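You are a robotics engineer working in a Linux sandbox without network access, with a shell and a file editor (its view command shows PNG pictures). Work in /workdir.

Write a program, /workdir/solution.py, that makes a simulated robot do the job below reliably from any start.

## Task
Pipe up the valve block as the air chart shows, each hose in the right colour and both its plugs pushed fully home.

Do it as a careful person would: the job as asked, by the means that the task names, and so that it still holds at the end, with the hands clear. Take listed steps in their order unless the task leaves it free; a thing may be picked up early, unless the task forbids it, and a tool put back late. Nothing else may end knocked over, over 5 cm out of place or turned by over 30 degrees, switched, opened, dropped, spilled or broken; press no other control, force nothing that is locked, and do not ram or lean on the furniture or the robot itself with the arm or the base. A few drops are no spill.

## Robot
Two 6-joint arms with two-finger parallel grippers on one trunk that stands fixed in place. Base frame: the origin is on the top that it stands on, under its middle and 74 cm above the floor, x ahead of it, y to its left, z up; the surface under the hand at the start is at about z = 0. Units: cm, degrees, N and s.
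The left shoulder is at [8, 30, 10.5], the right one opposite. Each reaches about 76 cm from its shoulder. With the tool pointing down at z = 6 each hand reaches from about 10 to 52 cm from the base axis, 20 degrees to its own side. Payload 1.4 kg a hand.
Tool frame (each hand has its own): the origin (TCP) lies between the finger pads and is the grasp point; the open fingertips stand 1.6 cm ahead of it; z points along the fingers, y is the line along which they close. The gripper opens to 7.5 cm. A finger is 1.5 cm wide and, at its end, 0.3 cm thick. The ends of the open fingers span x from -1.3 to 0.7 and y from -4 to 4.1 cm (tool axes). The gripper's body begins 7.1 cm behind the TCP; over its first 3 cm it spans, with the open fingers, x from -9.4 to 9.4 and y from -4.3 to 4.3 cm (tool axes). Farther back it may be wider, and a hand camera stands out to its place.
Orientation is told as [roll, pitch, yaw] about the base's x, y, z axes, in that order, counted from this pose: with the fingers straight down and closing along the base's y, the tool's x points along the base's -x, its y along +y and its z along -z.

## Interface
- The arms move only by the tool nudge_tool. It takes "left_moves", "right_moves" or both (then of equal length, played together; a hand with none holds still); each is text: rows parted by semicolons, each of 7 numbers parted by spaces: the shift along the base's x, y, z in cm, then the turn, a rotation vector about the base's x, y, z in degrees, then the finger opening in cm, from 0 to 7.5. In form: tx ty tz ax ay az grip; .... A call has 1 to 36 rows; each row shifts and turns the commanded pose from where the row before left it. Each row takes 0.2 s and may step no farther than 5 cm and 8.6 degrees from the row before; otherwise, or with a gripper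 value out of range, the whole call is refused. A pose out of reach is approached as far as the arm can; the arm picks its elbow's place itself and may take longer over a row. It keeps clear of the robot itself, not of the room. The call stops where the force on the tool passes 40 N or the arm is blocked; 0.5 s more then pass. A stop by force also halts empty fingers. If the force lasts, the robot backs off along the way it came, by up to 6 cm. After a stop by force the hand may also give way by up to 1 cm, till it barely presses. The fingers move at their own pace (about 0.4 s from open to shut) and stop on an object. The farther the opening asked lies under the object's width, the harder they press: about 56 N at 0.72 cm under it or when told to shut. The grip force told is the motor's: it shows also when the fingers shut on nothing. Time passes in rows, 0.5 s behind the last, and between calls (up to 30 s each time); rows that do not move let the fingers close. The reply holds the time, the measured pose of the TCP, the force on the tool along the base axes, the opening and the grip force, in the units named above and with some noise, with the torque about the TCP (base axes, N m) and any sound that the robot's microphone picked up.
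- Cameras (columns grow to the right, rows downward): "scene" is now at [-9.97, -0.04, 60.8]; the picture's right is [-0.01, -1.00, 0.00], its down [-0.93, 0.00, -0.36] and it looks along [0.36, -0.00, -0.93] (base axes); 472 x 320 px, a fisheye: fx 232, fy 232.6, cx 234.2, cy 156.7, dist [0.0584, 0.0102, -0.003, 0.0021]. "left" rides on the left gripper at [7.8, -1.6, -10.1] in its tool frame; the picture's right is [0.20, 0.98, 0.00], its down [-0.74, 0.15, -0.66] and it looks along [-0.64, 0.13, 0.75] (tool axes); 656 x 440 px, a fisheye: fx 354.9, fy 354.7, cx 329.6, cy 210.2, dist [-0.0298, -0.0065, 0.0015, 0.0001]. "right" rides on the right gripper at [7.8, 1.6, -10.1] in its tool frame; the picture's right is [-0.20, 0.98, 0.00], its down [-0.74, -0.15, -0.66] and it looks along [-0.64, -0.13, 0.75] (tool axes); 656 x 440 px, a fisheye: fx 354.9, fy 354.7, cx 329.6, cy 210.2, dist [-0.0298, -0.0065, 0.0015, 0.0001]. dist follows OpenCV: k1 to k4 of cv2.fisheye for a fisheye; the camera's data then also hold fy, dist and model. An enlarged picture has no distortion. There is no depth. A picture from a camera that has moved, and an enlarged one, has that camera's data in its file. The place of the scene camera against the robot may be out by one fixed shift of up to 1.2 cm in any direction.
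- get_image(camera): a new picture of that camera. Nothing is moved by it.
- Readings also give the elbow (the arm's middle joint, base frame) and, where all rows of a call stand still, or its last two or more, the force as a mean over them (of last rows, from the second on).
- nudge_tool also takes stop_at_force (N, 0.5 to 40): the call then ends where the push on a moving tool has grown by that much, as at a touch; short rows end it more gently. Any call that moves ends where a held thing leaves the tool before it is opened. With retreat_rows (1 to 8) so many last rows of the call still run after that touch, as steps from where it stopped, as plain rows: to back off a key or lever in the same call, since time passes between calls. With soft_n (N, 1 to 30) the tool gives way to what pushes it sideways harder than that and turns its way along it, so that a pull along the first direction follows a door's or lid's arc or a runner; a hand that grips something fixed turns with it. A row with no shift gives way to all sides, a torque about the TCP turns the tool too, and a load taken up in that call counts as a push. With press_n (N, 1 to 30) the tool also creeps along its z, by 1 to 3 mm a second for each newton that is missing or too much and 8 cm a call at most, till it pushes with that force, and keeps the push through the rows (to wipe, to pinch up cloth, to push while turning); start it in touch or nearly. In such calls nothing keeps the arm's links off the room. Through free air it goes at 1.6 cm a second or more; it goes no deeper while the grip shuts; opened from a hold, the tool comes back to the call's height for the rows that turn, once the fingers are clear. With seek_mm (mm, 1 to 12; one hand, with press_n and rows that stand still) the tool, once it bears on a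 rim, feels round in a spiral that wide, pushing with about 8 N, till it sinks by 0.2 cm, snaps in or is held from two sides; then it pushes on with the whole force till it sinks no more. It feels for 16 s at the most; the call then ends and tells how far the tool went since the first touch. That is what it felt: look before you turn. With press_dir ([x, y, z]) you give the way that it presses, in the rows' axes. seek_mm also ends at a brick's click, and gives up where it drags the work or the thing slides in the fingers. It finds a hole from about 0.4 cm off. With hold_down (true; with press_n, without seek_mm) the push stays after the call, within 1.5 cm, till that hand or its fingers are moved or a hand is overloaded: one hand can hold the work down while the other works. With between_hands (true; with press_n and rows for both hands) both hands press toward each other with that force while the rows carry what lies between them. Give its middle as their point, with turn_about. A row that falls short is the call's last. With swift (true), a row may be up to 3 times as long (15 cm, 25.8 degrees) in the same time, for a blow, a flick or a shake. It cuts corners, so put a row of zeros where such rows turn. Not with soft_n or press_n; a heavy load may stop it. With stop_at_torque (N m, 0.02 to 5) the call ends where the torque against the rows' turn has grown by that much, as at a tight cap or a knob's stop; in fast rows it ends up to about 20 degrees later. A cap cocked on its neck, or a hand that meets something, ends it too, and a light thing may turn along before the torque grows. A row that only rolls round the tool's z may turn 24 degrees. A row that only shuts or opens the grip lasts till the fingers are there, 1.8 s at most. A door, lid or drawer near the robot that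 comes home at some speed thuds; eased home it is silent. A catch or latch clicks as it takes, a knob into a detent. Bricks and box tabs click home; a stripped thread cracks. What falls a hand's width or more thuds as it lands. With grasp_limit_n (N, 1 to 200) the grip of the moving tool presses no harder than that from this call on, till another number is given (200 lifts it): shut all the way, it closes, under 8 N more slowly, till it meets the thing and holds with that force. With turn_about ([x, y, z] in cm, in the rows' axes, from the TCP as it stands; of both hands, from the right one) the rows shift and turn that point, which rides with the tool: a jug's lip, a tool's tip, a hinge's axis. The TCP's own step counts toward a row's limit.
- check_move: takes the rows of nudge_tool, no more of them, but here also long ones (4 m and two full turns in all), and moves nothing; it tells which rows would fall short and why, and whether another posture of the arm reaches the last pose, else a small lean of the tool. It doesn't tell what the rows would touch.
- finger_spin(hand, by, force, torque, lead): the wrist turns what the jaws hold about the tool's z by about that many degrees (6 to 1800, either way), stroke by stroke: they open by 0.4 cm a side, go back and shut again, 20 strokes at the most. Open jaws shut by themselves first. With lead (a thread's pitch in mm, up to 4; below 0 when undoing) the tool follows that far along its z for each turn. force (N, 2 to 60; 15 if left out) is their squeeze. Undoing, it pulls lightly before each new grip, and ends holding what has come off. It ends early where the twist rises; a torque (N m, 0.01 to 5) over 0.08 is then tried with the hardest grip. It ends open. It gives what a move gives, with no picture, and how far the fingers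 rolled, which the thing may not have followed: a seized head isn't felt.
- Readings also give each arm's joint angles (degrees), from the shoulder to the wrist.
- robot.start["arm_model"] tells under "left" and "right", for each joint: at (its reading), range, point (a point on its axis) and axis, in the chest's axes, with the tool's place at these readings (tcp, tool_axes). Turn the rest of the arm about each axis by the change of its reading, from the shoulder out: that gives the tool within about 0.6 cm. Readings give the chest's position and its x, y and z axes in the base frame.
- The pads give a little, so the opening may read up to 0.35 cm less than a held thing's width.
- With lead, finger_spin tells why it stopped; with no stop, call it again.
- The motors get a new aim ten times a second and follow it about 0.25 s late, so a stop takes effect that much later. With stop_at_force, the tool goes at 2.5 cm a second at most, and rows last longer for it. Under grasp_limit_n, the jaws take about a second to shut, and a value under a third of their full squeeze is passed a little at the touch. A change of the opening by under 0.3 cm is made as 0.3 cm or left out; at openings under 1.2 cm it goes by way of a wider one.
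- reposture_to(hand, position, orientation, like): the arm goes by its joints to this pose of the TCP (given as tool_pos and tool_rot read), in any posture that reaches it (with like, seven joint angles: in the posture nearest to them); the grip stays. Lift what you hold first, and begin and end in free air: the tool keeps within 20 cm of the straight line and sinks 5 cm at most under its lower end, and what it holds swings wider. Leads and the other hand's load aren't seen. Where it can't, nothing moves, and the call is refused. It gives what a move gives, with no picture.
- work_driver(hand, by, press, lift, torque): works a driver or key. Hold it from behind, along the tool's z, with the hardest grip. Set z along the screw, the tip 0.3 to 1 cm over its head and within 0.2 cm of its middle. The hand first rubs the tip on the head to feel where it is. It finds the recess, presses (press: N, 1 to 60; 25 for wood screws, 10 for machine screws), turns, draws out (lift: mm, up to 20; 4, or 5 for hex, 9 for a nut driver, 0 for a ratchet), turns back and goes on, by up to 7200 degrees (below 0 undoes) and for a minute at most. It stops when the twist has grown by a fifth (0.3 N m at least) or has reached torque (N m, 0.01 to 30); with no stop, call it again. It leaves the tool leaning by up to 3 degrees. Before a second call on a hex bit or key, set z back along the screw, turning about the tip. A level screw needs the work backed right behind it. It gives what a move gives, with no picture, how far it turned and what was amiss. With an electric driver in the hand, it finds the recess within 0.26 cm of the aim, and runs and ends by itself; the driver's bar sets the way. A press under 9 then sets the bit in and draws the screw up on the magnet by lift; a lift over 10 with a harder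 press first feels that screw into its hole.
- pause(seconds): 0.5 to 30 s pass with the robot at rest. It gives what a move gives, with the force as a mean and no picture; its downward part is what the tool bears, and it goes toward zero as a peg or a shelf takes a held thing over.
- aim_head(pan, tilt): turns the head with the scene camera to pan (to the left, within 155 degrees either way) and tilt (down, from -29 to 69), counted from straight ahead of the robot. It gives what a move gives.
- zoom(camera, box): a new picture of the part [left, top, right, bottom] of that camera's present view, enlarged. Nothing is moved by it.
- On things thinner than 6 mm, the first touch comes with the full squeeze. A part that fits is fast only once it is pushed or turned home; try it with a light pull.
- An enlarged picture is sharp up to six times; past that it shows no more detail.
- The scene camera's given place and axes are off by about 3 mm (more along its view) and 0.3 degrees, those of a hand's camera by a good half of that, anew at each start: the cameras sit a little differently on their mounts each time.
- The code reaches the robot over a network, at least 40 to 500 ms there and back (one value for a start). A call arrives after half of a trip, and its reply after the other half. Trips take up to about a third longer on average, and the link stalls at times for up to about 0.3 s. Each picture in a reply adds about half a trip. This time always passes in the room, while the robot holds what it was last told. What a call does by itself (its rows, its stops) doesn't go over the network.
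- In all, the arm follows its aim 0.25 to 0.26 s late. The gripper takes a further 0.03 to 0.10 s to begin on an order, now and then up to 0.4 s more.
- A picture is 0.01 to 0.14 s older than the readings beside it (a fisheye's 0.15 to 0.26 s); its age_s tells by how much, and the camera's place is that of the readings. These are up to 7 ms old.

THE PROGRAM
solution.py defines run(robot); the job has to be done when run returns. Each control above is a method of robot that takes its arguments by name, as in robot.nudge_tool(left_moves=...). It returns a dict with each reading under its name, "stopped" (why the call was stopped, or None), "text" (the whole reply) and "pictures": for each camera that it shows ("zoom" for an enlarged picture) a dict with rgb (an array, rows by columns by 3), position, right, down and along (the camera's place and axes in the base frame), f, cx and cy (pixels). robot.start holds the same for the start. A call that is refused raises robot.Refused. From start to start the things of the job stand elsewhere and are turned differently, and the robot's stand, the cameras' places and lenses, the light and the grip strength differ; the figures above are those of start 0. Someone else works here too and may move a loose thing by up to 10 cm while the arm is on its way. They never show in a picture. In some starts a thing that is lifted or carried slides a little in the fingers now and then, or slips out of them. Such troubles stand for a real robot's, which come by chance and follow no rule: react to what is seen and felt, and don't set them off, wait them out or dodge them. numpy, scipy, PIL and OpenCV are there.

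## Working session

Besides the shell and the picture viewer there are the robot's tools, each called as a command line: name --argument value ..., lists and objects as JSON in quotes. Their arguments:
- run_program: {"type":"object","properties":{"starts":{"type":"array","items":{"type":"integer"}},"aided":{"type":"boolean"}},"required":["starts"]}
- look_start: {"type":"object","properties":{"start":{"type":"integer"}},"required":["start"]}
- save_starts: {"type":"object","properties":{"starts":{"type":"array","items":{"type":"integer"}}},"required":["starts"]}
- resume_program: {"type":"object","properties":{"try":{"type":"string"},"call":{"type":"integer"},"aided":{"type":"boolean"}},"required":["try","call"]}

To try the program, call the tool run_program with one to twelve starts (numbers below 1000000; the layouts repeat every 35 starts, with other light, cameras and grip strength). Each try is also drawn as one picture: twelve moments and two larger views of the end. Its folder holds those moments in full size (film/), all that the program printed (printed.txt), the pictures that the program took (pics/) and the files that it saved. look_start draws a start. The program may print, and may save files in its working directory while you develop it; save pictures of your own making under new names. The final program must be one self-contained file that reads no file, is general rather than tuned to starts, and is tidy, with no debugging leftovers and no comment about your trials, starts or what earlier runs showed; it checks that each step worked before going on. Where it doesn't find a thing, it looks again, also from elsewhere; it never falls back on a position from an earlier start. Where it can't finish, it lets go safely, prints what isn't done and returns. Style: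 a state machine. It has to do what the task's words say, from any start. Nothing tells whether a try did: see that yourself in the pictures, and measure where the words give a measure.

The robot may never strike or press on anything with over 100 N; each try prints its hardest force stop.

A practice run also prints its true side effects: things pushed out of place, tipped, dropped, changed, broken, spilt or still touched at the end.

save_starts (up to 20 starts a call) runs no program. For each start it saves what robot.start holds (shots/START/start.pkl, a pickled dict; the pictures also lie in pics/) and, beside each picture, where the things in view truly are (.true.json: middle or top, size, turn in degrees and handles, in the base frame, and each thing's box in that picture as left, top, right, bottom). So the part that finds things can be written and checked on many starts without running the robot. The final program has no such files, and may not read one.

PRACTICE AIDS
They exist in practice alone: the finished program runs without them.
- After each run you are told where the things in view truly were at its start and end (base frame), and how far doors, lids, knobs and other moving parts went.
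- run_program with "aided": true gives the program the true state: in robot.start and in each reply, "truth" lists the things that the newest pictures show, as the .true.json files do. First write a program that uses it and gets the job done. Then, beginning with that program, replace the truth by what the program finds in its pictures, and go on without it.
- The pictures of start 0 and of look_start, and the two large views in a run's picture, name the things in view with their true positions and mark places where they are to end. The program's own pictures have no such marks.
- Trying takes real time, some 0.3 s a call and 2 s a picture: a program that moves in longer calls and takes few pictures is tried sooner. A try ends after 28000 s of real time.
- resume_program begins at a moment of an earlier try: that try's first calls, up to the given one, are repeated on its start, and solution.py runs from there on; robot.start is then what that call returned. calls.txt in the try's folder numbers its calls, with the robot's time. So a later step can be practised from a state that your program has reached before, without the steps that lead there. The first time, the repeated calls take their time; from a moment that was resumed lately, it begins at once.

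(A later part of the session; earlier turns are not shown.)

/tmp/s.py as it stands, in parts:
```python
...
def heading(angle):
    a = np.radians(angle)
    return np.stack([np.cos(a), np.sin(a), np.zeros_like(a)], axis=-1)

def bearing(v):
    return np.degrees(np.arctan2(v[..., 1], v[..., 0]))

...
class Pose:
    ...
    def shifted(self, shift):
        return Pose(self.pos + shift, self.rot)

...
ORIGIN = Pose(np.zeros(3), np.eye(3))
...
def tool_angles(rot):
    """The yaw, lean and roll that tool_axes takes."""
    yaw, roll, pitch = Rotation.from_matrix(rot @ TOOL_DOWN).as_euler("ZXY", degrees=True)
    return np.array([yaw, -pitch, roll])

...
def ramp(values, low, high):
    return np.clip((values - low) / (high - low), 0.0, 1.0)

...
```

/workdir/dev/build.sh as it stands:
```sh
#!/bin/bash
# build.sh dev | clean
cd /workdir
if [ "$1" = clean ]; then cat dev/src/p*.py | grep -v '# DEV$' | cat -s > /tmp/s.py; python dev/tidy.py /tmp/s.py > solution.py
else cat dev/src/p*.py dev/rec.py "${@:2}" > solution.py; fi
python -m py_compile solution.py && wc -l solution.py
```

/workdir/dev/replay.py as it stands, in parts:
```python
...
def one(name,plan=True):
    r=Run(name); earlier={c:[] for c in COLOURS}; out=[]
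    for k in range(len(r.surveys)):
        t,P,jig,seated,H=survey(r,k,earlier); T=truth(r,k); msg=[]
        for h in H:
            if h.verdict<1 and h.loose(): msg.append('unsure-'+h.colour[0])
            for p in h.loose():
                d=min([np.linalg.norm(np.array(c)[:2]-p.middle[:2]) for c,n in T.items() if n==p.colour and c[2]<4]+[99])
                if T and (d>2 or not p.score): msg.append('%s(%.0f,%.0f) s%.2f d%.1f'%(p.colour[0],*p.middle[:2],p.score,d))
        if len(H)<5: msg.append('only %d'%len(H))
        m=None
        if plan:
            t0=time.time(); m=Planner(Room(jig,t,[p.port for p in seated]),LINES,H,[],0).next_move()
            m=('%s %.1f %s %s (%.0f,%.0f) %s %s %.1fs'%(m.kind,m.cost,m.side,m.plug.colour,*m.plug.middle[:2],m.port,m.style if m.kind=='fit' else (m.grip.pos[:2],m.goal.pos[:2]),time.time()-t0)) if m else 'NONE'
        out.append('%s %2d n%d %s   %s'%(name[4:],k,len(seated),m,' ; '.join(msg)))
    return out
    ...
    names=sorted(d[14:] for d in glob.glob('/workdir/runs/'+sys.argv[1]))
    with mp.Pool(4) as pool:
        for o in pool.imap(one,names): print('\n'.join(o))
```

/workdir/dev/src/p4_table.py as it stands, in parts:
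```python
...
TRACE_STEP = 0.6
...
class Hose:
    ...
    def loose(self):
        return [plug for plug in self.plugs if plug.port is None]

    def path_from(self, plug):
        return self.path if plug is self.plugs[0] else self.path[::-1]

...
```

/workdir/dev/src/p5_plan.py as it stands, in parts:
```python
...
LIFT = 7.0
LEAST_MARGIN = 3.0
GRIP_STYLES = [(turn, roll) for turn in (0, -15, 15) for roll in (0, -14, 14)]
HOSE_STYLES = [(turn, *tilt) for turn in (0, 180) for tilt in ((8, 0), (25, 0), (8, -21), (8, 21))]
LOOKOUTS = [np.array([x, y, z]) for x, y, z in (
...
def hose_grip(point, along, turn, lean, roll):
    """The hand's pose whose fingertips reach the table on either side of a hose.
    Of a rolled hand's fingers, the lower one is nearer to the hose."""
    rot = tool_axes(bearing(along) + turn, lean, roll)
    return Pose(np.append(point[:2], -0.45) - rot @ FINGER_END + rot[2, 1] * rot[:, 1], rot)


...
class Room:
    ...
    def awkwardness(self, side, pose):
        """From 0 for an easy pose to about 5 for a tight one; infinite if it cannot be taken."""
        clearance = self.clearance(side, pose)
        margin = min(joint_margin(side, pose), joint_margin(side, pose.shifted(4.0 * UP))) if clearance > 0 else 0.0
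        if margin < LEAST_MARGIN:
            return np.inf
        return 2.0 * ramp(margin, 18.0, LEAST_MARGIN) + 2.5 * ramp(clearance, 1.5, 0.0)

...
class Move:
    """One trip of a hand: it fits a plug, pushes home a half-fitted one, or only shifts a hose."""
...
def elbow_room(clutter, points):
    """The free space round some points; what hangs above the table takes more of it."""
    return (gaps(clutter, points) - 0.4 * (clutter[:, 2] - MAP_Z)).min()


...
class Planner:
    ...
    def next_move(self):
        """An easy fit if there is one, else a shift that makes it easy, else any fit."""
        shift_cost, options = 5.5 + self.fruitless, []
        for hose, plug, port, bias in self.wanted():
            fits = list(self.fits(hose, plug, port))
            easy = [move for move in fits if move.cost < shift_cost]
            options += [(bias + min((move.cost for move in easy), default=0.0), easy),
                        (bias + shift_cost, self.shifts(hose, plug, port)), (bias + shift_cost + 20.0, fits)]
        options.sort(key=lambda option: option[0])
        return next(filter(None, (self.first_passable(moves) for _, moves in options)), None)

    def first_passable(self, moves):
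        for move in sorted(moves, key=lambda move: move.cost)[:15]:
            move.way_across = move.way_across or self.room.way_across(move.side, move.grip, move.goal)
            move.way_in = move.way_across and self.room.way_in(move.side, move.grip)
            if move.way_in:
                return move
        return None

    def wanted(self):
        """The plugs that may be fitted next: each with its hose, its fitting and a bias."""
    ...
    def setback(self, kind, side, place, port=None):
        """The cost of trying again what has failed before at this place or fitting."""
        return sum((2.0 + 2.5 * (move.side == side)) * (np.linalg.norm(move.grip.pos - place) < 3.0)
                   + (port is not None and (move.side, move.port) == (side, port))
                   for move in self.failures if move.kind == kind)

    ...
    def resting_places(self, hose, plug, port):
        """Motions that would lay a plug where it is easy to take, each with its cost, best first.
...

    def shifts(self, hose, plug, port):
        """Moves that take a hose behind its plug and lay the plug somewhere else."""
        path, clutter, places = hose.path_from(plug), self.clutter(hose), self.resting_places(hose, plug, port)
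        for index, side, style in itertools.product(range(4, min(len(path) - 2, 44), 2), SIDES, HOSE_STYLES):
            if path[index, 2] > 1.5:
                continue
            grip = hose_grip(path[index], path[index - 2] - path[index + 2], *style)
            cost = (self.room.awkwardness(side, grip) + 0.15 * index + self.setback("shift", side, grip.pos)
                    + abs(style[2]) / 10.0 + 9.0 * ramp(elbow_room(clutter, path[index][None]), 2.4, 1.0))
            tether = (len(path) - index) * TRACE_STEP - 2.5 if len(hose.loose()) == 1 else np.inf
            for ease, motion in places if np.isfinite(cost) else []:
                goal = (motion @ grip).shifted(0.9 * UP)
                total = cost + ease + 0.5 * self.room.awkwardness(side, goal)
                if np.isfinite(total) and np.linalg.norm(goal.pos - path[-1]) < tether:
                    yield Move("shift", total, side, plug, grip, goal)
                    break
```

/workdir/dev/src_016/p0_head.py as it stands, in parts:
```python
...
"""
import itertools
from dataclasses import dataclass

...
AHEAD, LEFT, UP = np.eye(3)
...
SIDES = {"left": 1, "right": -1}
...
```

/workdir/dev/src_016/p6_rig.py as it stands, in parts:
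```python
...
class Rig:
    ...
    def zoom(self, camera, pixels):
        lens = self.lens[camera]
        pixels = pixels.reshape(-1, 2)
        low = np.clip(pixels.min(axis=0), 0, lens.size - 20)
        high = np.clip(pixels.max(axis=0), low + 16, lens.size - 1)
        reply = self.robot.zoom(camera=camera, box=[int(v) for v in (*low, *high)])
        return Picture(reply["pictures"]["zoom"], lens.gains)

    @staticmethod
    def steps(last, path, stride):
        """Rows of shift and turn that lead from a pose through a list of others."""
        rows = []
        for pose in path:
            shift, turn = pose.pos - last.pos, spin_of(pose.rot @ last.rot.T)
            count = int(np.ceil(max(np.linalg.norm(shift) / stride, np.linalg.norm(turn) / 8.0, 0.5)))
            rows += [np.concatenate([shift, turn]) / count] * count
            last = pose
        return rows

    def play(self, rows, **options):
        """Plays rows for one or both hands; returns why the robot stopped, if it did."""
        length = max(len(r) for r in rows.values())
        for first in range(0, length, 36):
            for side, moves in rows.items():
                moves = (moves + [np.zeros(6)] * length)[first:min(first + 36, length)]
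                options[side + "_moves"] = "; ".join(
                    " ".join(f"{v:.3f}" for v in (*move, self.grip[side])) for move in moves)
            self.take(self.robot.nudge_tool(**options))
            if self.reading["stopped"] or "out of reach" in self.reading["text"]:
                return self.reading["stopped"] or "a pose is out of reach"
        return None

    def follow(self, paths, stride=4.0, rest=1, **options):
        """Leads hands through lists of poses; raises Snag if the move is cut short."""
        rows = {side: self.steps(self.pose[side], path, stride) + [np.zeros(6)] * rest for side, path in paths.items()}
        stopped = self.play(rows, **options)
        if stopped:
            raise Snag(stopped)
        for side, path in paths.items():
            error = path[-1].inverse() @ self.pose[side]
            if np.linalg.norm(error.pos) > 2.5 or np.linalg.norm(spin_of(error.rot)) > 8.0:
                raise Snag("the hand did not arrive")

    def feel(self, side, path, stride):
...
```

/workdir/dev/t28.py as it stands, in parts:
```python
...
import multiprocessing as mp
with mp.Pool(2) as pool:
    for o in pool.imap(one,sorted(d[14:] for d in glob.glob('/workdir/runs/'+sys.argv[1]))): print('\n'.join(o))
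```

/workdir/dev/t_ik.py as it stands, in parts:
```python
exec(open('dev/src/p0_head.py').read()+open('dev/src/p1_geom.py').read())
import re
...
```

View /workdir/pics/m.png

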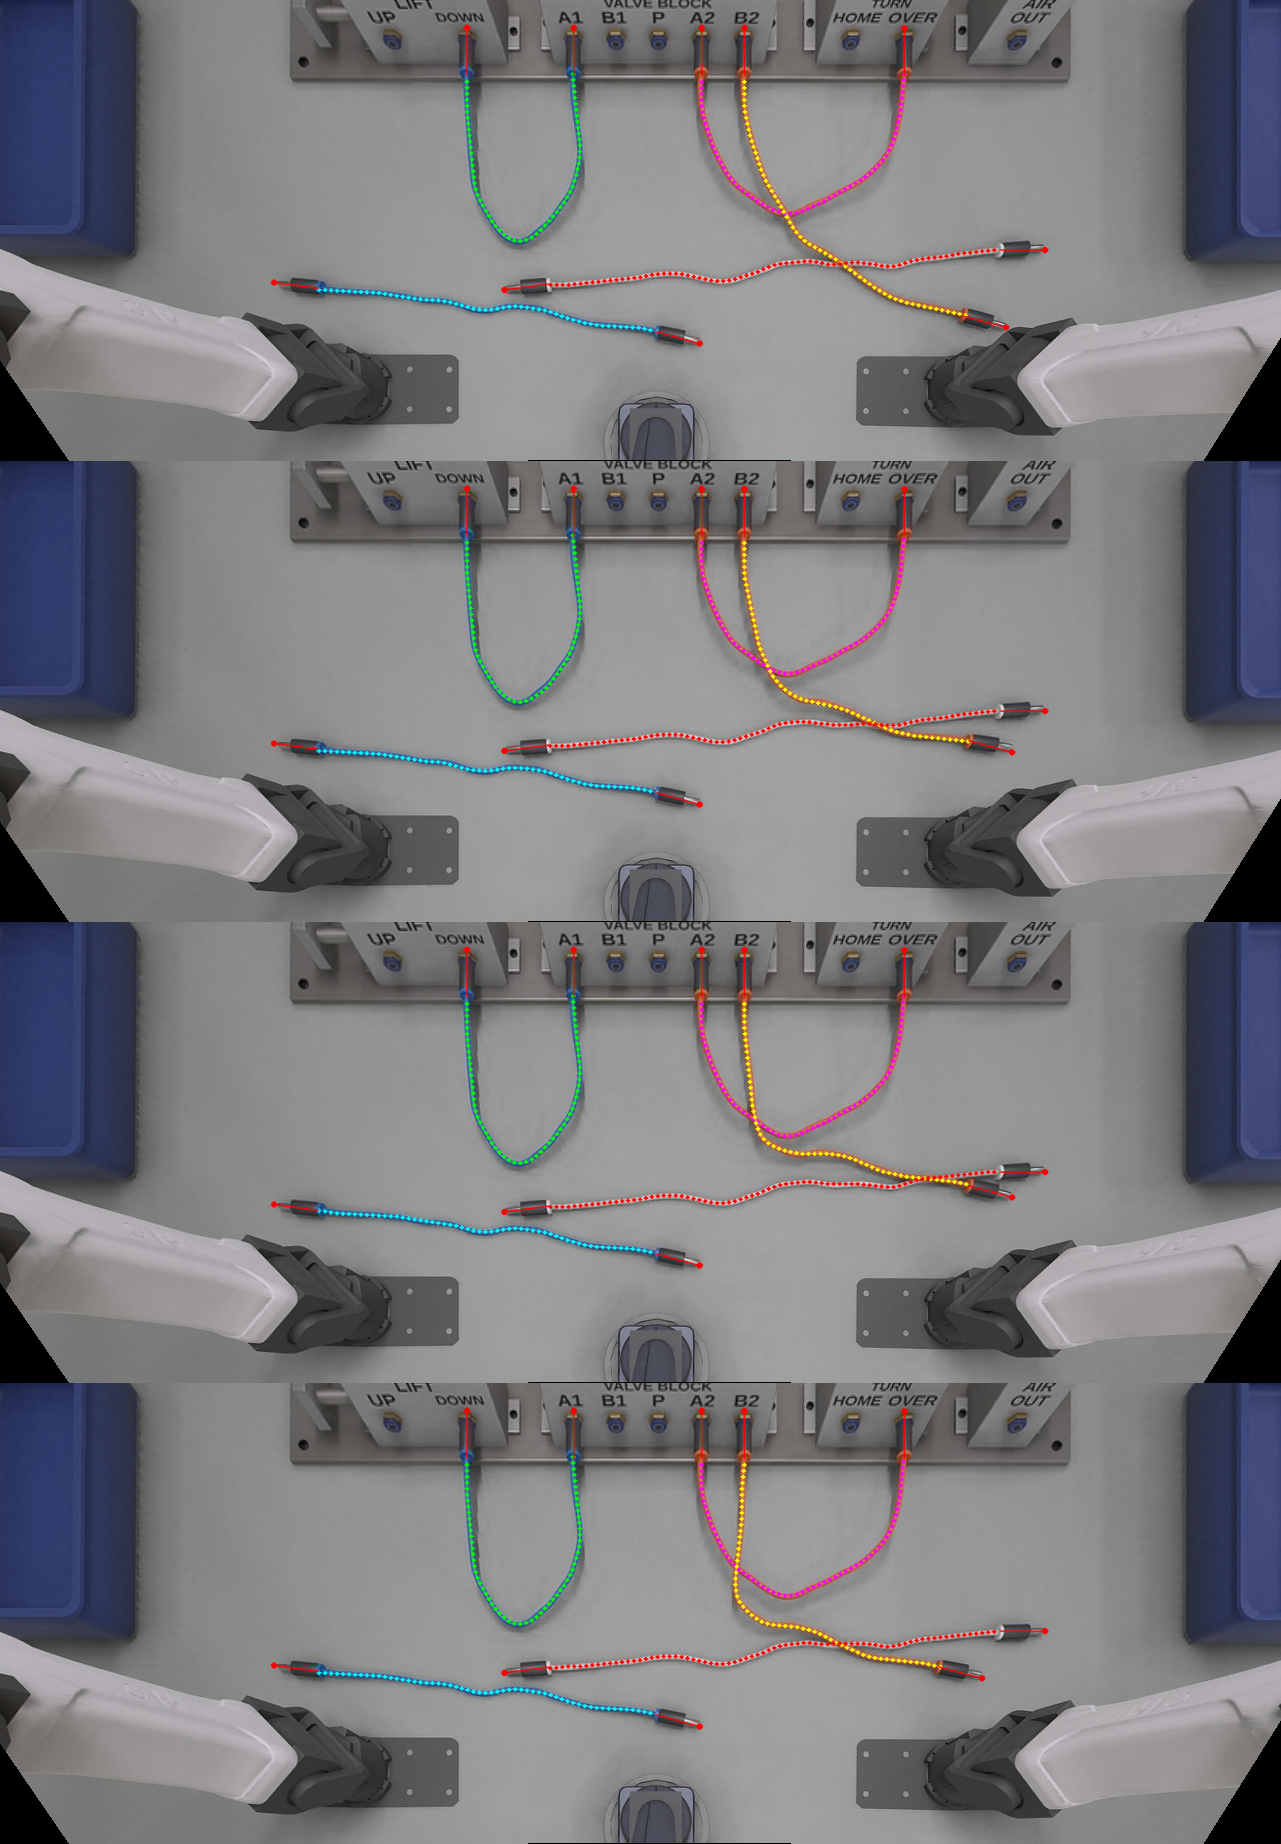

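```bash
cd /workdir/dev; python - <<'EOF'
p='src/p5_plan.py'; s=open(p).read()
old=s[s.index("    def shifts(self"):]
new='''    @staticmethod
    def drags(plug, point):
        """Motions that draw a plug along behind a point of its hose, each with its cost."""
        for length, veer in itertools.product((10.0, 6.0), (0.0, -40.0, 40.0)):
            pull = length * heading(bearing(point - plug.middle) + veer)
            yield 8.0 - length / 2 + abs(veer) / 40.0 + 0.2 * abs((point + pull)[0] - 22.0), ORIGIN.shifted(pull)

    def shifts(self, hose, plug, port):
        """Moves that take a hose behind its plug and lay the plug somewhere else.
        Farther back, the hose is too limp to steer the plug and can only drag it."""
        path, clutter, places = hose.path_from(plug), self.clutter(hose), self.resting_places(hose, plug, port)
        for index, side, style in itertools.product(range(4, min(len(path) - 2, 44), 2), SIDES, HOSE_STYLES):
            grip = hose_grip(path[index], path[index - 2] - path[index + 2], *style)
            cost = (self.room.awkwardness(side, grip) + 0.15 * index + self.setback("shift", side, grip.pos)
                    + abs(style[2]) / 10.0 + 9.0 * ramp(elbow_room(clutter, path[index][None]), 2.4, 1.0))
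            if path[index, 2] > 1.5 or not np.isfinite(cost):
                continue
            tether = (len(path) - index) * TRACE_STEP - 2.5 if len(hose.loose()) == 1 else np.inf
            best = Move("shift", np.inf, side, plug, grip)
            for ease, motion in [*(places if index * TRACE_STEP < STIFF_LENGTH else []), *self.drags(plug, path[index])]:
                goal = (motion @ grip).shifted(0.9 * UP)
                if cost + ease < best.cost and np.linalg.norm(goal.pos - path[-1]) < tether:
                    move = Move("shift", cost + ease + 0.5 * self.room.awkwardness(side, goal), side, plug, grip, goal)
                    best = min(best, move, key=lambda each: each.cost)
            if best.goal:
                yield best

'''
s=s.replace(old,new)
s=s.replace("LEAST_MARGIN = 3.0\n","LEAST_MARGIN = 3.0\nSTIFF_LENGTH = 11.0\n")
old=s[s.index("        shift_cost, options = 5.5"):s.index("    def first_passable")]
new='''        shift_cost, options = 5.5 + self.fruitless, collections.defaultdict(list)
        for hose, plug, port, bias in self.wanted():
            fits = list(self.fits(hose, plug, port))
            easy = [move for move in fits if move.cost < shift_cost]
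            options[bias + min((move.cost for move in easy), default=0.0)].append(easy)
            options[bias + shift_cost].append(self.shifts(hose, plug, port))
            options[bias + shift_cost + 20.0].append(fits)
        moves = (self.first_passable(itertools.chain(*options[rank])) for rank in sorted(options))
        return next(filter(None, moves), None)

'''
s=s.replace(old,new); open(p,'w').write(s)
p='src/p0_head.py'; s=open(p).read(); s=s.replace("import itertools\n","import collections\nimport itertools\n"); open(p,'w').write(s)
EOF
tail -c 300 src/p5_plan.py | cat -A | tail -4; head -3 src/p6_rig.py
python - <<'EOF'
import re
s=open('/workdir/dev/replay.py').read()
s=s.replace("(m.grip.pos[:2],m.goal.pos[:2])","'%s>%s %s'%(m.grip.pos[:2],m.goal.pos[:2],tool_angles(m.grip.rot).round())").replace("for k in range(len(r.surveys)):","for k in range(min(len(r.surveys),28)):").replace("mp.Pool(4)","mp.Pool(2)")
open('/workdir/dev/replay.py','w').write(s)
EOF
time python replay.py '017_*' > /tmp/replay.txt; grep -v " fit " /tmp/replay.txt | cut -c1-170
```

```text
                    best = min(best, move, key=lambda each: each.cost)$
            if best.goal:$
                yield best$
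$

# ---------------------------------------------------------------- the robot

start0  5 n5 shift 3.0 left orange (28,14) None [23.34  4.91]>[18.19 -0.1 ] [-114.    8.    0.] 0.7s   unsure-o
start0 10 n8 shift 3.0 left white (28,30) None [27.31 19.29]>[21.97 31.32] [-93.   8.   0.] 1.9s   
start0 11 n8 shift 2.8 left white (34,27) None [27.26 19.21]>[21.83 34.25] [43. 25.  0.] 1.8s   
start0 12 n8 shift 4.8 right white (22,-10) None [22.09  0.72]>[ 20.87 -25.21] [85.  8.  0.] 1.8s   w(22,-10) s0.00 d0.9
start14 10 n8 shift 4.5 left white (25,1) None [24.85  6.5 ]>[25.07 16.49] [-88.   8.   0.] 1.6s   w(25,1) s0.00 d0.3
start14 11 n8 shift 5.0 left white (24,0) None [24.79  6.98]>[26.16 16.89] [-90.   8.   0.] 1.6s   
start14 13 n9 shift 9.3 left white (33,-9) None [18.25  0.1 ]>[14.96  9.54] [-74.   8.   0.] 0.9s   w(33,-9) s0.00 d1.4
start14 14 n9 shift 1.6 right white (19,-23) None [ 17.22 -18.09]>[ 24.53 -22.58] [108.   8.   0.] 0.7s   
start15  5 n5 shift 3.0 right white (29,-19) None [ 29.86 -14.69]>[ 26.1  -30.72] [84.  8.  0.] 0.8s   
start15  8 n7 shift 10.3 left orange (19,-33) None [ 23.1  -14.13]>[25.09 -4.33] [-100.   25.    0.] 0.5s   
start15 11 n9 shift 5.4 right orange (16,-34) None [ 19.05 -22.72]>[ 23.1  -26.26] [62.  8. 21.] 0.5s   
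start15 12 n9 shift 2.9 right orange (18,-36) None [ 19.87 -23.86]>[ 22.89 -23.75] [66.  8.  0.] 0.5s   
start16  3 n3 shift 3.6 left blue (19,33) None [21.65 19.91]>[25.19 19.82] [-73.   8.   0.] 0.4s   
start16  6 n5 shift 3.9 left blue (32,-7) None [27.11 -1.92]>[15.67 11.14] [-47.  25.   0.] 0.7s   
start16  7 n5 shift 3.3 left blue (6,1) None [11.72  8.74]>[17.09 12.94] [-136.   25.    0.] 0.7s   
start16  8 n5 shift 2.3 left blue (6,3) None [10.16  9.52]>[15.9  13.64] [-125.   25.    0.] 0.7s   
start16 13 n9 shift 5.0 right orange (16,-36) None [ 19.32 -24.56]>[ 22.91 -28.27] [61.  8.  0.] 0.5s   
start17  1 n1 shift 3.6 right orange (35,2) None [27.75 -0.82]>[ 21.33 -10.84] [30. 25.  0.] 0.8s   
start17  3 n1 shift 8.9 right orange (15,5) None [ 22.27 -14.4 ]>[ 25.75 -23.77] [-33.  25.   0.] 0.7s   
start17  5 n1 shift 2.8 right orange (16,1) None [20.98 -6.88]>[ 20.16 -11.51] [126.   8.   0.] 0.7s   
start17 11 n7 shift 1.4 left blue (23,-10) None [21.89 -5.49]>[12.96 -1.41] [-72.   8.   0.] 0.9s   w(21,0) s0.00 d13.3
start17 13 n8 shift 1.1 left white (22,13) None [21.75  8.55]>[15.22 12.53] [-98.   8.   0.] 1.7s   
start17 15 n9 shift 7.9 left white (16,-33) None [ 13.04 -18.92]>[ 17.64 -10.04] [-96.  25.   0.] 0.7s   
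start17 16 n9 shift 7.9 left white (16,-36) None [ 16.51 -18.15]>[16.86 -8.16] [-102.   25.    0.] 0.5s   
start17 17 n9 shift 7.0 right white (16,-38) None [ 18.35 -21.64]>[ 19.86 -11.75] [78.  8.  0.] 0.6s   
start18  5 n5 shift 7.3 left orange (12,-32) None [ 19.64 -16.52]>[24.18 -7.61] [-117.   25.    0.] 0.6s   
start18  6 n5 shift 6.4 right orange (16,-34) None [ 19.56 -18.47]>[21.77 -8.72] [71.  8.  0.] 0.5s   
start18  7 n5 shift 2.8 right orange (18,-36) None [ 19.72 -23.96]>[ 22.84 -27.84] [69.  8.  0.] 0.6s   
start18  9 n6 shift 2.6 right white (16,-26) None [ 16.25 -19.27]>[ 23.28 -31.3 ] [90.  8.  0.] 1.8s   
start18 12 n7 shift 8.0 left white (16,-37) None [ 15.45 -18.69]>[ 21.74 -10.92] [-103.   25.   -0.] 0.5s   
start18 13 n7 shift 7.2 right white (15,-37) None [ 17.53 -20.36]>[ 19.14 -10.5 ] [81.  8.  0.] 0.6s   
start19  5 n5 shift 2.7 right orange (35,3) None [29.15 -1.35]>[16.87 -0.5 ] [39. 25.  0.] 0.7s   
start19  8 n7 shift 5.7 right orange (16,-31) None [ 18.1  -21.61]>[ 20.61 -11.94] [73.  8.  0.] 0.6s   
start19  9 n7 shift 6.9 left orange (16,-31) None [ 19.24 -19.15]>[22.07 -9.56] [-119.   25.    0.] 0.5s   
start19 12 n9 shift 1.2 left white (24,8) None [24.3   3.39]>[24.03 -0.61] [-93.   8.   0.] 0.6s   
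start19 13 n9 shift 0.9 left white (25,7) None [25.9   2.61]>[22.11  2.71] [-95.   8.   0.] 0.6s   
start2  3 n3 shift 6.5 right orange (18,9) None [18.46 -4.22]>[16.49 -7.44] [106.   8.  -0.] 0.6s   
start2  9 n8 shift 3.1 right white (18,-18) None [ 17.79 -12.69]>[ 26.02 -32.76] [99.  8.  0.] 1.7s   
start2 11 n9 shift 9.2 left white (16,-29) None [ 11.55 -12.03]>[15.73 -2.94] [-105.   25.    0.] 1.0s   
start2 12 n9 shift 8.1 left white (13,-31) None [ 12.16 -14.97]>[18.08 -6.91] [-101.   25.    0.] 0.8s   
start38  5 n5 shift 7.0 right orange (13,-35) None [ 19.85 -19.28]>[ 23.92 -10.14] [68.  8.  0.] 0.5s   
start38  6 n5 shift 3.3 right orange (17,-37) None [ 20.11 -24.14]>[ 24.63 -28.04] [66.  8.  0.] 0.4s   
start38 10 n8 shift 4.1 right white (18,34) None [16.95 20.05]>[22.93 16.6 ] [87. 25.  0.] 1.6s   
start38 11 n8 shift 2.4 left white (18,37) None [20.6  26.16]>[22.92 30.03] [-75.   8.   0.] 1.7s   
start38 13 n9 shift 9.2 left white (15,-30) None [ 11.23 -12.63]>[15.61 -3.64] [-105.   25.    0.] 0.9s   
start38 14 n9 shift 8.4 left white (16,-31) None [ 12.25 -15.69]>[16.6  -6.69] [-96.  25.   0.] 1.9s   
start38 15 n9 shift 8.4 left white (16,-31) None [ 12.36 -15.7 ]>[16.77 -6.73] [-94.  25.   0.] 0.9s   
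start38 16 n9 shift 8.2 left white (15,-33) None [ 12.46 -16.84]>[17.69 -8.32] [-100.   25.    0.] 0.8s   
start38 17 n9 shift 8.0 left white (16,-37) None [ 16.43 -18.61]>[16.69 -8.61] [-94.  25.   0.] 0.5s   
start41  1 n1 shift 2.6 right orange (34,0) None [26.5  -2.25]>[19.14  6.52] [27. 25.  0.] 0.7s   
start41  2 n1 shift 7.9 right orange (22,11) None [23.55 -9.25]>[ 24.12 -19.24] [129.   8.   0.] 0.7s   
start41  6 n5 shift 2.6 right orange (19,-34) None [ 19.22 -23.13]>[ 22.03 -23.32] [77.  8.  0.] 0.7s   
start41  9 n7 shift 8.5 left white (16,-38) None [ 15.87 -18.96]>[ 22.35 -11.34] [-111.   25.    0.] 0.4s   
start41 10 n7 shift 7.9 left white (14,-37) None [ 15.15 -18.79]>[ 21.94 -11.45] [-100.   25.    0.] 0.5s   
start41 11 n7 shift 7.9 left white (19,-36) None [ 16.35 -19.55]>[ 21.43 -10.93] [-91.  25.   0.] 0.9s   
start41 14 n9 shift 6.1 left blue (34,-9) None [26.27  1.86]>[19.25  7.58] [-57.  25.   0.] 0.6s   b(34,-9) s0.00 d1.7
start46  5 n5 shift 10.4 right orange (13,-32) None [ 21.02 -14.37]>[25.14 -5.26] [51.  8.  0.] 1.0s   
start46  6 n5 shift 8.5 left orange (16,-33) None [ 21.71 -13.1 ]>[24.23 -3.43] [-117.   25.    0.] 0.5s   
start46  7 n5 shift 4.9 right orange (18,-33) None [ 21.04 -19.99]>[ 25.23 -23.77] [67.  8.  0.] 0.6s   
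start46  8 n5 shift 7.8 left orange (16,-30) None [ 21.11 -10.3 ]>[23.59 -0.62] [-107.   25.    0.] 0.6s   
start46  9 n5 shift 4.0 right orange (18,-33) None [ 21.44 -21.44]>[ 21.21 -26.57] [72.  8.  0.] 0.6s   
start46 10 n5 shift 6.6 right orange (19,-34) None [ 21.69 -18.66]>[23.54 -8.83] [73.  8.  0.] 0.6s   
start46 11 n5 shift 6.7 left orange (21,-33) None [ 21.81 -16.36]>[22.56 -6.39] [-98.  25.   0.] 0.7s   
start46 12 n5 shift 7.5 left orange (20,-31) None [ 21.34 -10.11]>[22.01 -0.13] [-102.   25.    0.] 0.6s   
start46 13 n5 shift 7.5 left orange (20,-31) None [ 21.48 -10.24]>[22.21 -0.26] [-102.   25.    0.] 0.9s   
start46 14 n5 shift 7.9 left orange (21,-32) None [ 21.71 -13.81]>[22.32 -3.83] [-95.  25.   0.] 0.5s   
start46 15 n5 shift 9.2 right orange (20,-30) None [ 19.84 -25.67]>[ 25.67 -25.87] [93.  8.  0.] 0.7s   
start46 16 n5 shift 4.2 right orange (17,-28) None [ 17.15 -19.85]>[ 23.99 -24.41] [88.  8.  0.] 0.6s   
start46 21 n9 shift 4.9 right blue (14,30) None [18.55 17.11]>[18.75 19.  ] [114.  25.   0.] 0.7s   
start47  1 n1 shift 7.6 right orange (16,-36) None [ 21.34 -17.49]>[24.12 -7.89] [68.  8.  0.] 0.6s   
start47  2 n1 shift 7.3 right orange (17,-36) None [ 21.62 -18.5 ]>[24.06 -8.8 ] [83.  8.  0.] 0.5s   
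start47  3 n1 shift 7.3 right orange (17,-36) None [ 21.68 -19.08]>[24.18 -9.4 ] [83.  8.  0.] 0.5s   
start47  4 n1 shift 7.7 left orange (17,-34) None [ 21.21 -13.82]>[23.29 -4.04] [-117.   25.    0.] 0.6s   
start47  5 n1 shift 7.7 right orange (15,-35) None [ 22.05 -18.05]>[25.77 -8.77] [83.  8.  0.] 0.5s   
start47  6 n1 shift 7.7 right orange (15,-35) None [ 22.05 -18.05]>[25.77 -8.77] [83.  8.  0.] 0.5s   
start47 14 n8 shift 4.2 right blue (33,5) None [33.18  9.49]>[22.2   1.34] [ 90.   8. -21.] 1.3s   
start47 15 n8 shift 4.3 right blue (33,5) None [33.24  9.5 ]>[22.09  1.38] [ 90.   8. -21.] 1.4s   
start47 16 n8 shift 4.2 right blue (33,5) None [33.18  9.47]>[22.02  1.37] [ 90.   8. -21.] 1.6s   
start47 17 n8 shift 4.2 right blue (33,5) None [33.18  9.5 ]>[22.2   1.35] [ 90.   8. -21.] 1.3s   
start47 18 n8 shift 4.1 right blue (33,5) None [33.12  9.49]>[22.14  1.35] [ 90.   8. -21.] 1.3s   
start47 19 n8 shift 4.3 right blue (33,5) None [33.24  9.45]>[22.08  1.33] [ 90.   8. -21.] 1.3s   
start47 20 n8 shift 4.2 right blue (33,5) None [33.18  9.5 ]>[22.2   1.35] [ 90.   8. -21.] 1.2s   
start47 21 n8 shift 4.2 right blue (33,5) None [33.18  9.5 ]>[22.2   1.35] [ 90.   8. -21.] 1.8s   
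start47 22 n8 shift 4.0 right blue (33,5) None [33.06  9.52]>[22.08  1.4 ] [ 90.   8. -21.] 1.3s   
start47 23 n8 shift 4.2 right blue (33,5) None [33.18  9.48]>[22.03  1.37] [ 90.   8. -21.] 1.3s   
start47 24 n8 shift 4.2 right blue (33,5) None [33.18  9.5 ]>[22.03  1.39] [ 90.   8. -21.] 1.3s   
start47 25 n8 shift 4.2 right blue (33,5) None [33.18  9.5 ]>[22.2   1.35] [ 90.   8. -21.] 1.4s   
start47 26 n8 shift 4.0 right blue (33,5) None [33.06  9.52]>[22.08  1.4 ] [ 90.   8. -21.] 1.3s   
start47 27 n8 shift 4.3 right blue (33,5) None [33.24  9.45]>[22.08  1.33] [ 90.   8. -21.] 1.3s   
real	5m39.139s
user	9m42.959s
sys	0m4.690s
```

```bash
cd /workdir; cp -r dev/src dev/src_018; dev/build.sh dev
```

```text
1903 solution.py
```

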